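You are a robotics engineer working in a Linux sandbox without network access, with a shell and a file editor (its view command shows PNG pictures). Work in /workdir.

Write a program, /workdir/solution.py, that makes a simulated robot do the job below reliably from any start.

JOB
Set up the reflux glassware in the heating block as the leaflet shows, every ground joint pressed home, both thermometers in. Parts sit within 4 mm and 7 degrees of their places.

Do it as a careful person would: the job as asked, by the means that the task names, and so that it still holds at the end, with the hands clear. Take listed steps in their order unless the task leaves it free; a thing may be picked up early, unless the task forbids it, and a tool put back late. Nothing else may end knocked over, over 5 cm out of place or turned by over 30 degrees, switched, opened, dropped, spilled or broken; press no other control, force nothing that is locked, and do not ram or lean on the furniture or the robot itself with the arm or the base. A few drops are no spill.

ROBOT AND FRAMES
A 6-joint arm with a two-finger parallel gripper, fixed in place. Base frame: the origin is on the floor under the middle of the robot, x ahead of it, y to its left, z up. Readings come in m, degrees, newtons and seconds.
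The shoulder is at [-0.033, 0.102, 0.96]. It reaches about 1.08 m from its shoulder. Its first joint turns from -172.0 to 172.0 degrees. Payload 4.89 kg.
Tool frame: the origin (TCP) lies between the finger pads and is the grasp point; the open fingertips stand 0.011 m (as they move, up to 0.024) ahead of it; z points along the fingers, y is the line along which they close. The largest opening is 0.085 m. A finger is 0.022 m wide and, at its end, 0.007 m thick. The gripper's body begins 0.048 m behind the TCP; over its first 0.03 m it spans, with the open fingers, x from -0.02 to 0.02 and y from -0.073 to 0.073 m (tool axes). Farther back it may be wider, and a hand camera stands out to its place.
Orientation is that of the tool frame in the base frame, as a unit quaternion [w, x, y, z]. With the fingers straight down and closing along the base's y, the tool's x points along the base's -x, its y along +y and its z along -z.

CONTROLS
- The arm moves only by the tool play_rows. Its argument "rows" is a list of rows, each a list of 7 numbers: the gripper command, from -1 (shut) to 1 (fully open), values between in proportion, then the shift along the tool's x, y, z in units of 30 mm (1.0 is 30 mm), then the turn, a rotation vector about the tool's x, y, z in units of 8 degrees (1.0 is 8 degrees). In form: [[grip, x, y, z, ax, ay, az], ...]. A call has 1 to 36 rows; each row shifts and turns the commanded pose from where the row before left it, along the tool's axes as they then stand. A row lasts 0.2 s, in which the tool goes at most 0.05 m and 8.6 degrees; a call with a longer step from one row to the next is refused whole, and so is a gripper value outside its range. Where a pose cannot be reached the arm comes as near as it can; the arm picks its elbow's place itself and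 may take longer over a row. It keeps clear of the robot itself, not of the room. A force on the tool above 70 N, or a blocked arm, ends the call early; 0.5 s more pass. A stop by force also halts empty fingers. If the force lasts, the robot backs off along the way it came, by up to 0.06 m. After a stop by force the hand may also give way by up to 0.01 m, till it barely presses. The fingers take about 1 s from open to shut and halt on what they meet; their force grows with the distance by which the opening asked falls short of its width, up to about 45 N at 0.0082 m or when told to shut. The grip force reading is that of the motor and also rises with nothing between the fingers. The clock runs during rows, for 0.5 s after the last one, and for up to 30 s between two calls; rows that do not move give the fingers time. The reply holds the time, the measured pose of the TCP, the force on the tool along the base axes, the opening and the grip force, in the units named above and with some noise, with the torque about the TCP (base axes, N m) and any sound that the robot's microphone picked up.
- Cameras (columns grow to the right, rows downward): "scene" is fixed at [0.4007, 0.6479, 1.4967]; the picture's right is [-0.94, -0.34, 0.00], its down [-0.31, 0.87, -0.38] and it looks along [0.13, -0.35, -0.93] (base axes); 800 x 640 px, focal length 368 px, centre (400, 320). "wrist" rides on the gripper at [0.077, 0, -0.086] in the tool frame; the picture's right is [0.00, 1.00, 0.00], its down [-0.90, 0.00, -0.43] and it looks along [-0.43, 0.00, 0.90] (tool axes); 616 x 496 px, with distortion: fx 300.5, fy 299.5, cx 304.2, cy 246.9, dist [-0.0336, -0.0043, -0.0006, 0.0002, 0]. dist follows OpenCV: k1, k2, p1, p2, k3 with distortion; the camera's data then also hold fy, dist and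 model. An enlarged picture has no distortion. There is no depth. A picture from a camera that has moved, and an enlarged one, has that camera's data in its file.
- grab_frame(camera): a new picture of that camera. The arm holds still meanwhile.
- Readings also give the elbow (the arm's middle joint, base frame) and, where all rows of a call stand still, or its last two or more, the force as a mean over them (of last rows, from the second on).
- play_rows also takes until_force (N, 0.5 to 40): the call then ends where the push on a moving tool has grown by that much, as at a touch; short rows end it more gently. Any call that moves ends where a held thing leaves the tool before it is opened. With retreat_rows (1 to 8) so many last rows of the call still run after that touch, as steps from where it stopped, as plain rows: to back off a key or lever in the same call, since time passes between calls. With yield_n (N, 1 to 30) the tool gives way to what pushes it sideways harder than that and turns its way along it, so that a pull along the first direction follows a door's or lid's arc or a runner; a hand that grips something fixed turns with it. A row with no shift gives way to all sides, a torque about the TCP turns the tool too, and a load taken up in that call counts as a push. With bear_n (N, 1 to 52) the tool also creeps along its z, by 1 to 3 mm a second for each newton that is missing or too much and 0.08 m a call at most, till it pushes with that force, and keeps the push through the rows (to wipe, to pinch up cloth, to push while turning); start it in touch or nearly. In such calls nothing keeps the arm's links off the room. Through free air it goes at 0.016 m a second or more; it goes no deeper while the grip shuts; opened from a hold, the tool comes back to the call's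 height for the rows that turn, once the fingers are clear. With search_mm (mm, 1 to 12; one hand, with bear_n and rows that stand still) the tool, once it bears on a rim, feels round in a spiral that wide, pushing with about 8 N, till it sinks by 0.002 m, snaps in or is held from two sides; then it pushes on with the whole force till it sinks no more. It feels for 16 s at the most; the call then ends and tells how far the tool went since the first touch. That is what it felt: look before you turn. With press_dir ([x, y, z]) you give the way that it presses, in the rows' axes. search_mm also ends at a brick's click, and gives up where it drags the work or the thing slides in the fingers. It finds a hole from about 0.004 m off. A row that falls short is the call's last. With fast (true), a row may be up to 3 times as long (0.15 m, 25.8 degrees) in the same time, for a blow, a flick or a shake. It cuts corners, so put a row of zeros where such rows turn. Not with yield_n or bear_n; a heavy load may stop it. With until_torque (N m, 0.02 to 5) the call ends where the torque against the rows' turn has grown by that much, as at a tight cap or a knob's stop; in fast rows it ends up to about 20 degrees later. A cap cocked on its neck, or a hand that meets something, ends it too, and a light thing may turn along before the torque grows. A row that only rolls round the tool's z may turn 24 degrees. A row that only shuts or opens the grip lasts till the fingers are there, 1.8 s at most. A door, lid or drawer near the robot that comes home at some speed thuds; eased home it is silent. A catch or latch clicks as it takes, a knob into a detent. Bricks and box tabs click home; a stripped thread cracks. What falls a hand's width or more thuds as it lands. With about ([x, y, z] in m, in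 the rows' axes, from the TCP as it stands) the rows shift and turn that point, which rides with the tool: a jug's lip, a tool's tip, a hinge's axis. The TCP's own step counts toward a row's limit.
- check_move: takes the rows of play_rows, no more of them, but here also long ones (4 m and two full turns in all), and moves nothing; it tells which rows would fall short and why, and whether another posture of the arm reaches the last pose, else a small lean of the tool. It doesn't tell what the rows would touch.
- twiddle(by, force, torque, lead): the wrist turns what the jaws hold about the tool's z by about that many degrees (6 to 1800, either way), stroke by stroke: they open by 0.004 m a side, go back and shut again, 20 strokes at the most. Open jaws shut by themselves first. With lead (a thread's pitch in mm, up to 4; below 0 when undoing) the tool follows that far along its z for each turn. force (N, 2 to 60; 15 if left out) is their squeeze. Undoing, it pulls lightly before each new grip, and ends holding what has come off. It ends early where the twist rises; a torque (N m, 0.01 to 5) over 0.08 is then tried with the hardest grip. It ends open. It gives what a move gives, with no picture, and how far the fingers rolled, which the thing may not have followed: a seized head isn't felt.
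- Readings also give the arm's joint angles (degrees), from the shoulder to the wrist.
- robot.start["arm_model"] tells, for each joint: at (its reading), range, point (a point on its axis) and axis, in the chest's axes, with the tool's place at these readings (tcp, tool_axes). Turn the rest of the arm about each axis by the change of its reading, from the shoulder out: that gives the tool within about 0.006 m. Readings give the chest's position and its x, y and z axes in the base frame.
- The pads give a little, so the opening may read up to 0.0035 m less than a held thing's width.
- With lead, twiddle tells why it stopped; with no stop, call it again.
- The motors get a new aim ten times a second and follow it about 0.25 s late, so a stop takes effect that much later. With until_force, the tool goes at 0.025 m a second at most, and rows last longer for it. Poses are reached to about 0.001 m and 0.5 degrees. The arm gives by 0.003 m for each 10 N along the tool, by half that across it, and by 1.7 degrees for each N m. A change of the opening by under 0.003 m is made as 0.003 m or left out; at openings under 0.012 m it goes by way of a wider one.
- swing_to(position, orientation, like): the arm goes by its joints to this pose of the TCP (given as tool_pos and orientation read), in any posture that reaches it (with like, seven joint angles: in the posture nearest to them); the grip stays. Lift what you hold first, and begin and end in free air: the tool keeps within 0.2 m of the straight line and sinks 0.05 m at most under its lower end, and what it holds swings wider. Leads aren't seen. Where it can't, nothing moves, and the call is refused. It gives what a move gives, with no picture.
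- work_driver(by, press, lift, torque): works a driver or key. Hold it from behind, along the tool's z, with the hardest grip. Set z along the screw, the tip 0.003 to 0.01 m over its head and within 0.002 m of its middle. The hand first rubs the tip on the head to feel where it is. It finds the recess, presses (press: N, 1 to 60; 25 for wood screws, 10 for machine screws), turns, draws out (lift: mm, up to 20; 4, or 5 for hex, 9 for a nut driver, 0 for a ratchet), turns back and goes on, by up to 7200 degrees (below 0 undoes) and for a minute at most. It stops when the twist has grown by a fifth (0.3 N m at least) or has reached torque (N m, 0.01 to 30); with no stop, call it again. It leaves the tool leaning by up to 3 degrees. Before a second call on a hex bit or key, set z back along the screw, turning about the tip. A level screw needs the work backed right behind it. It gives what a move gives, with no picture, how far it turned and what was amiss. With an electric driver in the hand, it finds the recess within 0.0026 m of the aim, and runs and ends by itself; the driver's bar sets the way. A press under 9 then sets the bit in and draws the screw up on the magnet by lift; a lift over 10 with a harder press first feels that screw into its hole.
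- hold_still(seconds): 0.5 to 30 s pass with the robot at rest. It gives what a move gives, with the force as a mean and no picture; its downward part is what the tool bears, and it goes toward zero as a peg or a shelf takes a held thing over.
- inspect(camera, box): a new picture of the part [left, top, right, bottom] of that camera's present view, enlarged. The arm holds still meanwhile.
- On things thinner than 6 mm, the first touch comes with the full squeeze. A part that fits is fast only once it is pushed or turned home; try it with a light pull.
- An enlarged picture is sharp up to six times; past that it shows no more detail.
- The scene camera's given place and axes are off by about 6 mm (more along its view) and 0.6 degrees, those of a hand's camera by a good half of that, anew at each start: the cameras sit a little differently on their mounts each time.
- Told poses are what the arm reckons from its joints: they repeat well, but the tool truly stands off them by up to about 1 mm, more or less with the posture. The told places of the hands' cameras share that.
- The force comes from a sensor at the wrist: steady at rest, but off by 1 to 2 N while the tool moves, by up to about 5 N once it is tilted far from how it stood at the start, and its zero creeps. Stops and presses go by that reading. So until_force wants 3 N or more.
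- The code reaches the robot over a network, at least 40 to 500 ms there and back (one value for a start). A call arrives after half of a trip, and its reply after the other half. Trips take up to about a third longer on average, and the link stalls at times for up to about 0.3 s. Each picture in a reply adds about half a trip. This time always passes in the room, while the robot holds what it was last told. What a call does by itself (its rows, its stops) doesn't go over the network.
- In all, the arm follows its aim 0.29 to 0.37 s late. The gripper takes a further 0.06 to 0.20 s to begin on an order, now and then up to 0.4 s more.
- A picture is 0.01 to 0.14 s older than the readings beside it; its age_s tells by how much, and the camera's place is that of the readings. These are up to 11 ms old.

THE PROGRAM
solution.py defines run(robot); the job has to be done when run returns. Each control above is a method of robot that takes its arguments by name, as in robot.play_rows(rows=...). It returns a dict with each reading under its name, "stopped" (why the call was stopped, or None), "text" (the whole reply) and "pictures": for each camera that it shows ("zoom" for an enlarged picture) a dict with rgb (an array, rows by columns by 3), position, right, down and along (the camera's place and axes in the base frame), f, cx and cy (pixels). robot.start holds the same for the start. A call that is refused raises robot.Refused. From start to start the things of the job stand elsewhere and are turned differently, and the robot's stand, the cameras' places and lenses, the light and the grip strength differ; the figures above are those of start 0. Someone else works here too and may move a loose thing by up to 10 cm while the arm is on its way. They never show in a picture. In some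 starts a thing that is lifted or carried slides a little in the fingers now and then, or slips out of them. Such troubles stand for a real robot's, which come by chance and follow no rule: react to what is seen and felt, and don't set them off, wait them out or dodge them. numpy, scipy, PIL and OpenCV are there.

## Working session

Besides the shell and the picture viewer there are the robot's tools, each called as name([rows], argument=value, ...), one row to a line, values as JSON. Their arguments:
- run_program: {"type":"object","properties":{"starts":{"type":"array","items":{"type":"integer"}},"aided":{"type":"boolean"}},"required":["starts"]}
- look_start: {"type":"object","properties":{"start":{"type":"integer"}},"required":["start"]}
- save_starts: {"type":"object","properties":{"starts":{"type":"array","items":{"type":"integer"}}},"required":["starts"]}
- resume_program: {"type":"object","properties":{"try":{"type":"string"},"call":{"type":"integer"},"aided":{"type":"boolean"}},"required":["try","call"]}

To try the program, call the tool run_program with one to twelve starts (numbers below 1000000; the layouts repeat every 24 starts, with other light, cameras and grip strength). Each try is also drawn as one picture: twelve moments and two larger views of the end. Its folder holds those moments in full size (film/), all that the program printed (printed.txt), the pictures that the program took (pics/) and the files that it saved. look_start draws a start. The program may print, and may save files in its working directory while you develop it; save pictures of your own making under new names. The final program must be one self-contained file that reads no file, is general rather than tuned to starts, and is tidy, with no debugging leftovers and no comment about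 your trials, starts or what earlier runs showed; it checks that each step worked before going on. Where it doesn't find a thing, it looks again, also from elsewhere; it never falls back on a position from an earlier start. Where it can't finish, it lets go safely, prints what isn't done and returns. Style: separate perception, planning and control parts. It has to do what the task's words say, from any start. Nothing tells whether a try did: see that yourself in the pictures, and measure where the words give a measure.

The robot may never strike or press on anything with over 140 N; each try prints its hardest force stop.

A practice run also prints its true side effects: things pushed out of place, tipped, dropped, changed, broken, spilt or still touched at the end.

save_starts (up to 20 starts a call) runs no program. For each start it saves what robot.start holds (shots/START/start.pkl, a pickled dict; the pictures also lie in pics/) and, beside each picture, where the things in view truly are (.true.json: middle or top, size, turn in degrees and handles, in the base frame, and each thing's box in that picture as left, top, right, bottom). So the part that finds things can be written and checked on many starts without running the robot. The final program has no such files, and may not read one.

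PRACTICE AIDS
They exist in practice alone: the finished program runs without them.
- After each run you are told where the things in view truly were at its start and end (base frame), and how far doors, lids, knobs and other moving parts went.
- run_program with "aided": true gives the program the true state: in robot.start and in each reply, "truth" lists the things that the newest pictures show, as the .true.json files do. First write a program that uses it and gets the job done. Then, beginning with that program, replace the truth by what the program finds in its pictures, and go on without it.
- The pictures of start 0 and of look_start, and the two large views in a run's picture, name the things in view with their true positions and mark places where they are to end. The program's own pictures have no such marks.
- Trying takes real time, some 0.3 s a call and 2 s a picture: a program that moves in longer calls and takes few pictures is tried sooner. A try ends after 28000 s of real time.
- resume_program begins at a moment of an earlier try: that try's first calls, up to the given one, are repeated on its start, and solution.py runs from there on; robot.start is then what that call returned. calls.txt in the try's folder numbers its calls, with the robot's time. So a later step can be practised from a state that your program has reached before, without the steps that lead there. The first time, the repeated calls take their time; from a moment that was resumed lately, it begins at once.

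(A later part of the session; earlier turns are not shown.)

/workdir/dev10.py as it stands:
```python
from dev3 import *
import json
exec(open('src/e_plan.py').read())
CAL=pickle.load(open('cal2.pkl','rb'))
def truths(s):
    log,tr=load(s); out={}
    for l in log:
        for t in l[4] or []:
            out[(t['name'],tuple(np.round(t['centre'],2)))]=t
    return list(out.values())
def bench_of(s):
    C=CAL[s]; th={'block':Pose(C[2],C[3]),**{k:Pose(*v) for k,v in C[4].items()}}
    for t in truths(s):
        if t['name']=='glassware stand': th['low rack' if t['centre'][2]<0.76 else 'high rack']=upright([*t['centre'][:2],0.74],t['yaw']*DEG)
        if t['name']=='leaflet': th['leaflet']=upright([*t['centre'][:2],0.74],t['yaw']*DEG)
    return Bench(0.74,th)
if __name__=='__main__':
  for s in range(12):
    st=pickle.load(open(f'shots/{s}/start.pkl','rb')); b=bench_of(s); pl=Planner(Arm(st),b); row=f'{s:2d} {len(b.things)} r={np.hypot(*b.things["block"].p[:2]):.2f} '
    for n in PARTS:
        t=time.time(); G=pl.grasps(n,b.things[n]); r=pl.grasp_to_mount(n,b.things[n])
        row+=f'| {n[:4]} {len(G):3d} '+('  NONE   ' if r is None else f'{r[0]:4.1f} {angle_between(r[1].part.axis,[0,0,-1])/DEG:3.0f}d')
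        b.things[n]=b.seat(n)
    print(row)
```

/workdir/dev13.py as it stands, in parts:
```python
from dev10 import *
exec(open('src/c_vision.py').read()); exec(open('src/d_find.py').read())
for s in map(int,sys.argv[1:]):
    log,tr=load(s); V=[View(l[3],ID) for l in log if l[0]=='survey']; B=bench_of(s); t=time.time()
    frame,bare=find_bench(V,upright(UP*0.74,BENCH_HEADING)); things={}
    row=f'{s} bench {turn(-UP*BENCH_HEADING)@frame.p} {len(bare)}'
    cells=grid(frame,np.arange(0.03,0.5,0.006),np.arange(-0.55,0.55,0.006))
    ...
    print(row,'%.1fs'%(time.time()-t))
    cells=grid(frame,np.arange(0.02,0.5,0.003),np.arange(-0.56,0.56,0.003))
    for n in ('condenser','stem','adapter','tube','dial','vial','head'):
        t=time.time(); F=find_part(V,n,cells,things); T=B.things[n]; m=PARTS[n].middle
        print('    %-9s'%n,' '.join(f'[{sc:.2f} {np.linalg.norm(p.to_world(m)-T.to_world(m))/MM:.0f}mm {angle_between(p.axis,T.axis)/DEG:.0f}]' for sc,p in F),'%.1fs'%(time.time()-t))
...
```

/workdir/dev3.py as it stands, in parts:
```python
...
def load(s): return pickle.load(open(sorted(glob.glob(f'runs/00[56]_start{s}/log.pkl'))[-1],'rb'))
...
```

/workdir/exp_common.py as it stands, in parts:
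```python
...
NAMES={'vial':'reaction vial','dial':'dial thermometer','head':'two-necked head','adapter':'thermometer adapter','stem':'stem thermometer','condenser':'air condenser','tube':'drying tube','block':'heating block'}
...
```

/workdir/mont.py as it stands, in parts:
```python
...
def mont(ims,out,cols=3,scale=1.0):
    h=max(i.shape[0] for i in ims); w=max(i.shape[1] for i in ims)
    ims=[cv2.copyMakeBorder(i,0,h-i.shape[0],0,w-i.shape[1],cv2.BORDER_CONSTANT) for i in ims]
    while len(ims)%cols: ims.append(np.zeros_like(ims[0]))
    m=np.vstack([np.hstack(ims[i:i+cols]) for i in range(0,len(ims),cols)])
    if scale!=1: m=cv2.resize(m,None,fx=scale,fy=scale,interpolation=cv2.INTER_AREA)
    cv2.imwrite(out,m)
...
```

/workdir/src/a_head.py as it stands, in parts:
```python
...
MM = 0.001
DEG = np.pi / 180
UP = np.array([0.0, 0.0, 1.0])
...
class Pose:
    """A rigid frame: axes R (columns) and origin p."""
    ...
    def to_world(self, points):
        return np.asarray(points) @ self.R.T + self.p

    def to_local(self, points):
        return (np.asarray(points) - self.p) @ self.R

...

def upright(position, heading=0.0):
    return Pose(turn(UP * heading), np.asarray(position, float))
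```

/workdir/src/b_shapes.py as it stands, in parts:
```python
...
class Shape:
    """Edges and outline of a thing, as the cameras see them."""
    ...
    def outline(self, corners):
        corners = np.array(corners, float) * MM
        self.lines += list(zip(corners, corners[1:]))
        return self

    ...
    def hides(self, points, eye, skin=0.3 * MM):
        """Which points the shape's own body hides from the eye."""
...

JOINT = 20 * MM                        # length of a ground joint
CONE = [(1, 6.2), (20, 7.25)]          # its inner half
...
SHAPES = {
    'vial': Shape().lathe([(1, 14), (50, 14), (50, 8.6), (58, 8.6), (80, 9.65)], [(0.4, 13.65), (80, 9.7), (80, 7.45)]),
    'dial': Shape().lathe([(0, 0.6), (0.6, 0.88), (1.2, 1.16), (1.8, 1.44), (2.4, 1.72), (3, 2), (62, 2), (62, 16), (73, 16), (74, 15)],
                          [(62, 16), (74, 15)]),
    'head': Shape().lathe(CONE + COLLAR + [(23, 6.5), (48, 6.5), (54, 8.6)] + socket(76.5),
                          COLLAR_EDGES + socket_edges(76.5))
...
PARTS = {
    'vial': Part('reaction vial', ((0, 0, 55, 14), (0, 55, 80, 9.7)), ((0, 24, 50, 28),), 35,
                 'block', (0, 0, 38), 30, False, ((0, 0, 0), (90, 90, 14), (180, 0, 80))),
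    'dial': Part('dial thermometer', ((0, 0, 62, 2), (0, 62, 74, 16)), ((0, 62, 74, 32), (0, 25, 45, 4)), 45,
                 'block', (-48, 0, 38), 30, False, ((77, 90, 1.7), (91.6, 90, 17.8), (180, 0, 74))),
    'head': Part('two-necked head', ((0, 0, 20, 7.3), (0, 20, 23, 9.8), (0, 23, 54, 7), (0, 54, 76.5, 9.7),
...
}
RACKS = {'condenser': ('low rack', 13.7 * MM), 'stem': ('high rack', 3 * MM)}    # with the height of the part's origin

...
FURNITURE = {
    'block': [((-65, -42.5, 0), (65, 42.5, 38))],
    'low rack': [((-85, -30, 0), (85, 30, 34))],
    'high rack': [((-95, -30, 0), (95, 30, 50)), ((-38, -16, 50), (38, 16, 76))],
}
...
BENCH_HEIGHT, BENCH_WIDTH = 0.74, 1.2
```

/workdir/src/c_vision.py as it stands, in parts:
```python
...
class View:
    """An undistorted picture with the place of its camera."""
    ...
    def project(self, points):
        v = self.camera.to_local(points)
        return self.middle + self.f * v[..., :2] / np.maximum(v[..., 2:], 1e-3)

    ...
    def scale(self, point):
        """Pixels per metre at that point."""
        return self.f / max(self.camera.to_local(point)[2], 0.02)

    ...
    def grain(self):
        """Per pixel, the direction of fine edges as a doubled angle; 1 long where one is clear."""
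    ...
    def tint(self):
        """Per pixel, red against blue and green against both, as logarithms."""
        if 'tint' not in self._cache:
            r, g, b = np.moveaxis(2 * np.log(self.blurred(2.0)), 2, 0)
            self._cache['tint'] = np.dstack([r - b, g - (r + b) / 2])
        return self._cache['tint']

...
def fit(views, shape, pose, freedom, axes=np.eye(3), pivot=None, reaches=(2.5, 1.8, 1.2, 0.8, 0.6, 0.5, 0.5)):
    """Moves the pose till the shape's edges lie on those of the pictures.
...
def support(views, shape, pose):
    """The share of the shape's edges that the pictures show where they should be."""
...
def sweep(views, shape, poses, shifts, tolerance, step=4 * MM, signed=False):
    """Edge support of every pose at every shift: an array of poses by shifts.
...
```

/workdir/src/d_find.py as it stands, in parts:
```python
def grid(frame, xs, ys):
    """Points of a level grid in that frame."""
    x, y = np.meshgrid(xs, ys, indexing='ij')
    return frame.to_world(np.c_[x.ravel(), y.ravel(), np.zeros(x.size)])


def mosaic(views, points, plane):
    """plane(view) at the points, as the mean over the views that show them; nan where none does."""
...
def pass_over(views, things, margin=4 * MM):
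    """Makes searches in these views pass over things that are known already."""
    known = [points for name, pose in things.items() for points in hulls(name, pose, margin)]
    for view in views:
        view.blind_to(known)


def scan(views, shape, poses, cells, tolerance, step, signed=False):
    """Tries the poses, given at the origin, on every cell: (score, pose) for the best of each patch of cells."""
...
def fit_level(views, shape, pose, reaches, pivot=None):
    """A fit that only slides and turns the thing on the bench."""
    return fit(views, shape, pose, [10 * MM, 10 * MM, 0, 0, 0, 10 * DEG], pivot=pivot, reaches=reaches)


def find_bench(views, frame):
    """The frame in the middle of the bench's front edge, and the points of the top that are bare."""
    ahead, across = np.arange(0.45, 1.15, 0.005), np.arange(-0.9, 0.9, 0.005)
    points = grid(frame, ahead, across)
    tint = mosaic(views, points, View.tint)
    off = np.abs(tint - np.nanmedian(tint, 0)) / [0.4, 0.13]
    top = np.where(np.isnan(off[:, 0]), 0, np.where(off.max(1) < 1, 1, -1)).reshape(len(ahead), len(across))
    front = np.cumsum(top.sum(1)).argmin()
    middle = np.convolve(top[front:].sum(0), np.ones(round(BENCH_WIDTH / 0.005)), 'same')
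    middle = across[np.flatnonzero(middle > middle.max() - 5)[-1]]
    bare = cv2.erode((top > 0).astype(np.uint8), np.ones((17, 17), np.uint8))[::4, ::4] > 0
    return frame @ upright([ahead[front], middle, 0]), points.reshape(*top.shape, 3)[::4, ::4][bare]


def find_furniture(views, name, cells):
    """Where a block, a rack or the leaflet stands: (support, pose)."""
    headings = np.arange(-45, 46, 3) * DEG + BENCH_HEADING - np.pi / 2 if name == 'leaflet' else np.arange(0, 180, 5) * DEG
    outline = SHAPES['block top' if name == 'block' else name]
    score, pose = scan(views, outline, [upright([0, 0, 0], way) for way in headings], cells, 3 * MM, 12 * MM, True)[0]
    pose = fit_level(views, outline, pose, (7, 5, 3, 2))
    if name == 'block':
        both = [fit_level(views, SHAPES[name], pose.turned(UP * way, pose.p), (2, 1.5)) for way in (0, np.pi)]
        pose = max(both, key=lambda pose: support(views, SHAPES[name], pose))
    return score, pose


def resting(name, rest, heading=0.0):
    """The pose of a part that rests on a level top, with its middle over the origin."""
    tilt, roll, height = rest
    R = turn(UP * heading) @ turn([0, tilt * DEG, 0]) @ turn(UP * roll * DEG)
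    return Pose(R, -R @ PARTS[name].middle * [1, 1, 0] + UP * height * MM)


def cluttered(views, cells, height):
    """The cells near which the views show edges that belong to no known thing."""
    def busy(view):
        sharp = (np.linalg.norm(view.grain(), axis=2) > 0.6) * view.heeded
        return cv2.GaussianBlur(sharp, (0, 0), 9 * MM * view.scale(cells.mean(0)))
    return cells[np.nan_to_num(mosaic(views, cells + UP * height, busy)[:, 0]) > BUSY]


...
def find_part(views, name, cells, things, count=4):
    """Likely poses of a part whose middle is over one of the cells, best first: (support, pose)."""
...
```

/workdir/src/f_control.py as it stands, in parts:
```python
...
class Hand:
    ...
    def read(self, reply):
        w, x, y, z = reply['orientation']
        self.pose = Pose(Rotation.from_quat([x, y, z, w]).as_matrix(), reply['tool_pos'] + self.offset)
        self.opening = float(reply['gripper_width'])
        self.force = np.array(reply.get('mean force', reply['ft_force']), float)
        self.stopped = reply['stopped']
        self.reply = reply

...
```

```bash
cd /workdir && python - <<'E'
s=open('src/d_find.py').read()
a=s.index("def find_bench"); b=s.index("def find_furniture")
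s=s[:a]+'''def find_bench(views, frame):
    """The frame in the middle of the bench's front edge: its rims are the innermost long lines."""
    def rim(line, middle, outward):
        steps = np.arange(0.1, 0.72, 0.002)
        scores = sweep(views, line, [frame @ upright(middle)], steps[:, None] * (frame.R @ outward), 1.5 * MM, 10 * MM)[0]
        print(np.round(scores.max(),2),end=' ')
        return steps[np.argmax(scores > 0.8 * scores.max())] if scores.max() > 0.25 else None
    front = rim(Shape().outline([(0, -450, 0), (0, 450, 0)]), [0.8, 0, 0], [-1, 0, 0])
    left, right = (rim(Shape().outline([(-220, 0, 0), (220, 0, 0)]), [0.83, 0, 0], [0, side, 0]) for side in (1, -1))
    across = left - BENCH_WIDTH / 2 if left else BENCH_WIDTH / 2 - right if right else 0.0
    return frame @ upright([0.8 - (front or 0.2), across, 0])


'''+s[b:]
a=s.index("def cluttered")
s=s[:a]+'''def clutter(views, cells):
    """How densely the views show edges near each cell that belong to no known thing."""
    def busy(view):
        sharp = (np.linalg.norm(view.grain(), axis=2) > 0.6) * view.heeded
        return cv2.GaussianBlur(sharp, (0, 0), 9 * MM * view.scale(cells.mean(0)))
    return np.nan_to_num(mosaic(views, cells, busy)[:, 0])


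def coloured(views, name, cells):
    """Which cells lie near something in the colour of the part."""
    if name not in COLOURS:
        return np.ones(len(cells), bool)
    grey = np.median([np.median(view.tint()[::8, ::8], (0, 1)) for view in views], 0)

    def near(view):
        size = int(20 * MM * view.scale(cells.mean(0))) | 1
        strong = ((view.tint() - grey) @ COLOURS[name] > 1) * view.heeded
        return cv2.dilate(strong, np.ones((size, size), np.uint8))
    return mosaic(views, cells, near)[:, 0] > 0


def find_in_rack(views, name, things):
    """Where a part stands in its rack: (support, pose)."""
    rack, height = RACKS[name]
    holes = grid(things[rack], np.arange(-0.075, 0.076, 0.002), np.arange(-0.01, 0.011, 0.002))
    pass_over(views, {})
    shape = Group([(name, IDENTITY)], floor=FURNITURE[rack][0][1][2] * MM - height)
    pose = scan(views, shape, [upright(UP * height)], holes, 1.5 * MM, 3 * MM)[0][1]
    pose = fit(views, shape, pose, [3 * MM, 3 * MM, 0, 1 * DEG, 1 * DEG, 0], reaches=(2.5, 1.8, 1.2))
    return support(views, shape, pose), pose


def find_on_bench(views, name, cells, things, count=3):
    """Likely poses of a part whose middle is over one of the cells, best first: (support, pose)."""
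    part, shape = PARTS[name], SHAPES[name]
    pass_over(views, things)
    found = []
    for rest in part.rests:
        middles = cells + resting(name, rest).to_world(part.middle)
        likely = cells[(clutter(views, middles) > BUSY) & coloured(views, name, middles)]
        headings = np.arange(0, 360, 5 if part.length < 0.1 else 3) * DEG if rest[0] % 180 else [0.0]
        found += scan(views, shape, [resting(name, rest, way) for way in headings], likely, 1.2 * MM, 4 * MM)
    found.sort(key=lambda entry: -entry[0])
    fitted = []
    for _, pose in found[:2 * count]:
        pose = fit_level(views, shape, pose, (2.5, 1.8, 1.2), part.middle)
        fitted.append((float(sweep(views, shape, [pose], np.zeros((1, 3)), 0, 1.5 * MM)[0, 0]), pose))
    return sorted(fitted, key=lambda entry: -entry[0])[:count]


BUSY = 0.06
'''
open('src/d_find.py','w').write(s)
s=open('src/b_shapes.py').read()
s=s.replace("JOINT = 20 * MM ",'''class Group:
    """Things that move as one. Each hides the others; what lies below the floor is hidden too."""

    def __init__(self, members, floor=-np.inf):
        self.members = [(SHAPES[name], pose) for name, pose in members]
        self.floor = floor

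    def contour(self, eye, step):
        found = []
        for shape, pose in self.members:
            points, tangents = shape.contour(pose.to_local(eye), step)
            points, tangents = pose.to_world(points), tangents @ pose.R.T
            seen = points[:, 2] > self.floor
            for other, place in self.members:
                if other is not shape:
                    seen &= ~other.hides(place.to_local(points), place.to_local(eye))
            found.append(np.c_[points, tangents][seen])
        return np.hsplit(np.vstack(found), 2)


JOINT = 20 * MM ''')
s=s.replace("RACKS = {","""# Weights of a pixel's tint that sum to over 1 where it has the part's colour.
COLOURS = {'adapter': (0, -5), 'tube': (3.5, 0), 'stem': (1.5, 3), 'condenser': (-5, 0)}
RACKS = {""")
open('src/b_shapes.py','w').write(s)
s=open('src/a_head.py').read()
s=s.replace("def upright(","IDENTITY = Pose(np.eye(3), np.zeros(3))\n\n\ndef upright(")
open('src/a_head.py','w').write(s)
s=open('dev13.py').read()
s=s.replace("frame,bare=","frame=").replace(" {len(bare)}","").replace("F=find_part(V,n,cells,things)","F=[find_in_rack(V,n,things)] if n in RACKS else find_on_bench(V,n,cells,things)").replace("np.arange(0.02,0.5,0.003),np.arange(-0.56,0.56,0.003)","np.arange(0.03,0.5,0.003),np.arange(-0.54,0.54,0.003)")
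open('dev13.py','w').write(s)
E
(OMP_NUM_THREADS=1 python dev13.py 0 1 2 3 4 5 > o1.txt 2>&1 &  OMP_NUM_THREADS=1 python dev13.py 6 7 8 9 10 11 > o2.txt 2>&1; wait); cat o1.txt o2.txt
```

```text
0.72 0.33 0.11 0 bench [ 0.55 -0.09  0.74] | leaflet 0.74 3 0 | block 0.75 4 0 | high rack 0.60 9 179 | low rack 0.61 5 -179 7.0s
    condenser [0.80 4mm 1] 0.1s
    stem      [0.84 4mm 1] 0.1s
    adapter   [0.61 3mm 0] [0.49 12mm 90] [0.43 16mm 90] 0.8s
    tube      [0.38 4mm 2] [0.25 286mm 59] [0.17 438mm 2] 1.2s
    dial      [0.67 4mm 0] [0.57 7mm 15] [0.56 378mm 89] 8.5s
    vial      [0.65 3mm 2] [0.48 6mm 178] [0.34 287mm 90] 5.1s
    head      [0.27 3mm 1] [0.19 483mm 107] [0.16 481mm 91] 10.8s
0.89 0.29 0.32 1 bench [ 0.61 -0.08  0.74] | leaflet 0.82 8 -0 | block 0.68 4 0 | high rack 0.70 9 178 | low rack 0.58 6 180 6.6s
    condenser [0.76 5mm 1] 0.1s
    stem      [0.78 4mm 1] 0.1s
    adapter   [0.49 5mm 1] [0.39 16mm 89] [0.32 11mm 91] 0.9s
    tube      [0.28 5mm 1] [0.16 358mm 90] [0.16 342mm 12] 1.3s
    dial      [0.57 4mm 1] [0.39 8mm 15] [0.26 241mm 112] 3.8s
    vial      [0.63 5mm 0] [0.34 8mm 180] [0.29 497mm 180] 1.6s
    head      [0.26 6mm 1] [0.15 7mm 3] [0.13 44mm 163] 2.1s
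0.92 0.5 0.07 2 bench [ 0.56 -0.18  0.74] | leaflet 0.76 4 1 | block 0.77 3 0 | high rack 0.54 3 179 | low rack 0.64 4 -180 6.6s
    condenser [0.76 4mm 0] 0.1s
    stem      [0.81 3mm 0] 0.1s
    adapter   [0.57 4mm 1] [0.32 20mm 90] [0.14 24mm 90] 0.7s
    tube      [0.31 8mm 178] [0.21 663mm 47] [0.18 668mm 45] 0.9s
    dial      [0.77 4mm 1] [0.66 10mm 15] [0.47 23mm 15] 2.1s
    vial      [0.64 3mm 1] [0.49 1mm 179] [0.47 84mm 179] 1.1s
    head      [0.28 3mm 0] [0.18 31mm 96] [0.14 31mm 82] 1.6s
0.89 0.43 0.11 3 bench [ 0.55 -0.14  0.74] | leaflet 0.80 5 0 | block 0.75 4 0 | high rack 0.68 7 -180 | low rack 0.62 5 -180 6.8s
    condenser [0.77 2mm 0] 0.1s
    stem      [0.84 3mm 1] 0.1s
    adapter   [0.62 3mm 0] [0.62 3mm 0] [0.51 18mm 90] 0.8s
    tube      [0.37 3mm 0] [0.24 379mm 76] [0.19 352mm 167] 1.4s
    dial      [0.75 4mm 0] [0.45 9mm 15] [0.37 28mm 103] 2.0s
    vial      [0.59 4mm 0] [0.45 1mm 180] [0.29 107mm 180] 1.2s
    head      [0.36 4mm 0] [0.15 26mm 94] [0.14 20mm 117] 1.8s
0.86 0.32 0.06 4 bench [ 0.56 -0.08  0.74] | leaflet 0.75 6 -0 | block 0.76 2 0 | high rack 0.63 0 -179 | low rack 0.66 2 180 8.3s
    condenser [0.63 1mm 0] 0.1s
    stem      [0.73 4mm 0] 0.0s
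    adapter   [0.62 2mm 0] [0.37 22mm 180] [0.32 13mm 90] 0.8s
    tube      [0.26 231mm 82] [0.25 3mm 1] [0.23 140mm 18] 1.3s
    dial      [0.44 243mm 103] [0.29 326mm 103] [0.28 245mm 103] 2.5s
    vial      [0.76 2mm 1] [0.61 3mm 179] [0.25 158mm 89] 1.5s
    head      [0.25 1mm 0] [0.13 43mm 109] [0.13 152mm 101] 2.6s
0.07 0.59 0.17 5 bench [ 0.6  -0.23  0.74] | leaflet 0.76 3 -0 | block 0.74 3 -0 | high rack 0.59 10 -180 | low rack 0.74 3 -180 7.1s
    condenser [0.84 3mm 1] 0.1s
    stem      [0.77 3mm 0] 0.1s
    adapter   [0.61 3mm 1] [0.46 16mm 90] 0.6s
    tube      [0.39 4mm 1] [0.29 21mm 178] [0.21 168mm 137] 1.2s
    dial      [0.67 3mm 0] [0.47 9mm 15] [0.32 118mm 88] 2.2s
    vial      [0.30 14mm 179] [0.26 17mm 1] [0.25 91mm 179] 1.2s
    head      [0.34 3mm 1] [0.15 4mm 177] [0.14 41mm 98] 2.2s
0.93 0.62 0.1 6 bench [ 0.61 -0.23  0.74] | leaflet 0.79 4 -0 | block 0.72 2 0 | high rack 0.55 459 -169 | low rack 0.59 460 169 6.8s
    condenser [0.18 542mm 0] 0.1s
    stem      [0.27 525mm 2] 0.1s
    adapter   [0.57 3mm 1] [0.43 14mm 90] [0.38 16mm 90] 1.0s
    tube      [0.39 2mm 0] [0.34 11mm 176] [0.22 517mm 65] 1.1s
    dial      [0.69 2mm 2] [0.55 9mm 16] [0.39 167mm 124] 2.9s
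    vial      [0.77 1mm 1] [0.63 3mm 179] [0.30 559mm 90] 1.7s
    head      [0.37 2mm 1] [0.20 44mm 2] [0.15 487mm 83] 2.5s
0.88 0.53 0.11 7 bench [ 0.6  -0.19  0.74] | leaflet 0.83 4 0 | block 0.80 4 1 | high rack 0.72 8 180 | low rack 0.64 5 -180 6.7s
    condenser [0.83 4mm 0] 0.1s
    stem      [0.82 4mm 1] 0.1s
    adapter   [0.46 3mm 1] [0.37 19mm 89] [0.17 22mm 82] 0.8s
    tube      [0.41 4mm 2] [0.35 232mm 7] [0.29 311mm 111] 1.2s
    dial      [0.63 4mm 0] [0.45 7mm 15] [0.45 100mm 103] 2.6s
    vial      [0.61 5mm 0] [0.52 4mm 0] [0.45 5mm 180] 1.6s
    head      [0.38 3mm 1] [0.19 35mm 101] [0.18 22mm 75] 1.7s
0.96 0.43 0.04 8 bench [ 0.56 -0.13  0.74] | leaflet 0.71 8 0 | block 0.73 5 0 | high rack 0.59 7 179 | low rack 0.61 6 -180 7.0s
    condenser [0.80 5mm 1] 0.1s
    stem      [0.79 5mm 0] 0.1s
    adapter   [0.59 5mm 0] [0.34 18mm 90] [0.02 18mm 90] 0.9s
    tube      [0.36 4mm 176] [0.21 257mm 140] [0.19 34mm 1] 0.6s
    dial      [0.74 5mm 0] [0.65 11mm 15] [0.36 409mm 88] 4.2s
    vial      [0.72 5mm 0] [0.62 8mm 180] [0.60 4mm 0] 1.3s
    head      [0.40 5mm 0] [0.17 32mm 106] [0.14 17mm 84] 1.8s
0.88 0.23 0.21 9 bench [ 0.61 -0.    0.74] | leaflet 0.82 1 -0 | block 0.73 2 -0 | high rack 0.52 1 -179 | low rack 0.63 4 179 6.7s
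    condenser [0.58 2mm 0] 0.1s
    stem      [0.49 4mm 2] 0.1s
    adapter   [0.42 3mm 1] [0.24 12mm 90] [0.06 33mm 112] 0.8s
    tube      [0.26 319mm 76] [0.23 2mm 1] [0.22 1mm 2] 2.1s
    dial      [0.46 1mm 3] [0.33 8mm 16] [0.29 132mm 75] 4.7s
    vial      [0.30 319mm 90] [0.26 318mm 180] [0.26 321mm 90] 3.5s
    head      [0.12 4mm 1] [0.12 862mm 61] [0.10 17mm 96] 5.1s
0.93 0.3 0.29 10 bench [ 0.61 -0.08  0.74] | leaflet 0.75 8 -0 | block 0.85 4 -0 | high rack 0.64 2 178 | low rack 0.72 6 180 6.9s
    condenser [0.84 5mm 0] 0.1s
    stem      [0.82 5mm 1] 0.1s
    adapter   [0.57 4mm 0] [0.49 16mm 90] [-0.01 22mm 90] 0.8s
    tube      [0.33 4mm 1] [0.29 11mm 178] [0.21 244mm 54] 1.2s
    dial      [0.73 5mm 1] [0.57 11mm 16] [0.29 24mm 167] 2.7s
    vial      [0.61 5mm 0] [0.41 3mm 0] [0.40 3mm 180] 1.5s
    head      [0.26 4mm 1] [0.13 16mm 78] [0.11 41mm 2] 2.1s
0.9 0.57 0.07 11 bench [ 0.55 -0.23  0.74] | leaflet 0.76 4 0 | block 0.85 5 0 | high rack 0.68 13 180 | low rack 0.71 6 -179 7.1s
    condenser [0.76 6mm 1] 0.1s
    stem      [0.73 6mm 0] 0.1s
    adapter   [0.55 6mm 0] [0.55 6mm 0] [0.31 12mm 90] 1.0s
    tube      [0.32 6mm 1] [0.28 271mm 157] [0.19 282mm 34] 1.7s
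    dial      [0.62 5mm 2] [0.60 4mm 2] [0.49 8mm 15] 3.9s
    vial      [0.71 5mm 0] [0.49 22mm 180] [0.28 34mm 180] 2.0s
    head      [0.20 6mm 1] [0.16 36mm 107] [0.07 518mm 33] 3.9s
```

```bash
cd /workdir && cat > dev15.py <<'E'
from dev10 import *
exec(open('src/c_vision.py').read()); exec(open('src/d_find.py').read())
ims=[]
for s,n in ((9,'head'),(9,'vial'),(9,'tube'),(5,'vial'),(4,'dial'),(11,'head')):
    log,tr=load(s); V=[View(l[3],Pose(*CAL[s][:2])) for l in log if l[0]=='survey']; B=bench_of(s); p=B.things[n]; c=p.to_world(PARTS[n].middle)
    v=min(V,key=lambda v:np.abs((v.project(c)-v.middle)/v.size).max()); u=v.project(c)
    g=np.linalg.norm(v.grain(),axis=2)
    crop=lambda a:cv2.resize(cv2.getRectSubPix(a,(200,160),tuple(map(float,u))),None,fx=1.6,fy=1.6)
    ims.append(np.vstack([crop(v.rgb[...,::-1].copy()),crop(cv2.cvtColor((g*255).astype(np.uint8),cv2.COLOR_GRAY2BGR))]))
    print(s,n,u,support(V,SHAPES[n],p),support([View(l[3],Pose(*CAL[s][:2])) for l in log if l[0]==NAMES[n]],SHAPES[n],p))
mont(ims,'v/a.png',6)
E
python dev15.py
```

```text
9 head [143.6  388.17] 0.29799555352494433 0.4162573883530404
9 vial [244.17 291.25] 0.5216081391466614 0.5733964146917642
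9 tube [238.84 392.13] 0.33256055372713916 0.442866601636171
5 vial [227.17 135.47] 0.7155653408123127 0.7344156595030324
4 dial [388.25 246.45] 0.7345219215979634 0.7719422064926454
11 head [255.95 190.63] 0.20487230808520987 0.5224723326721118
```

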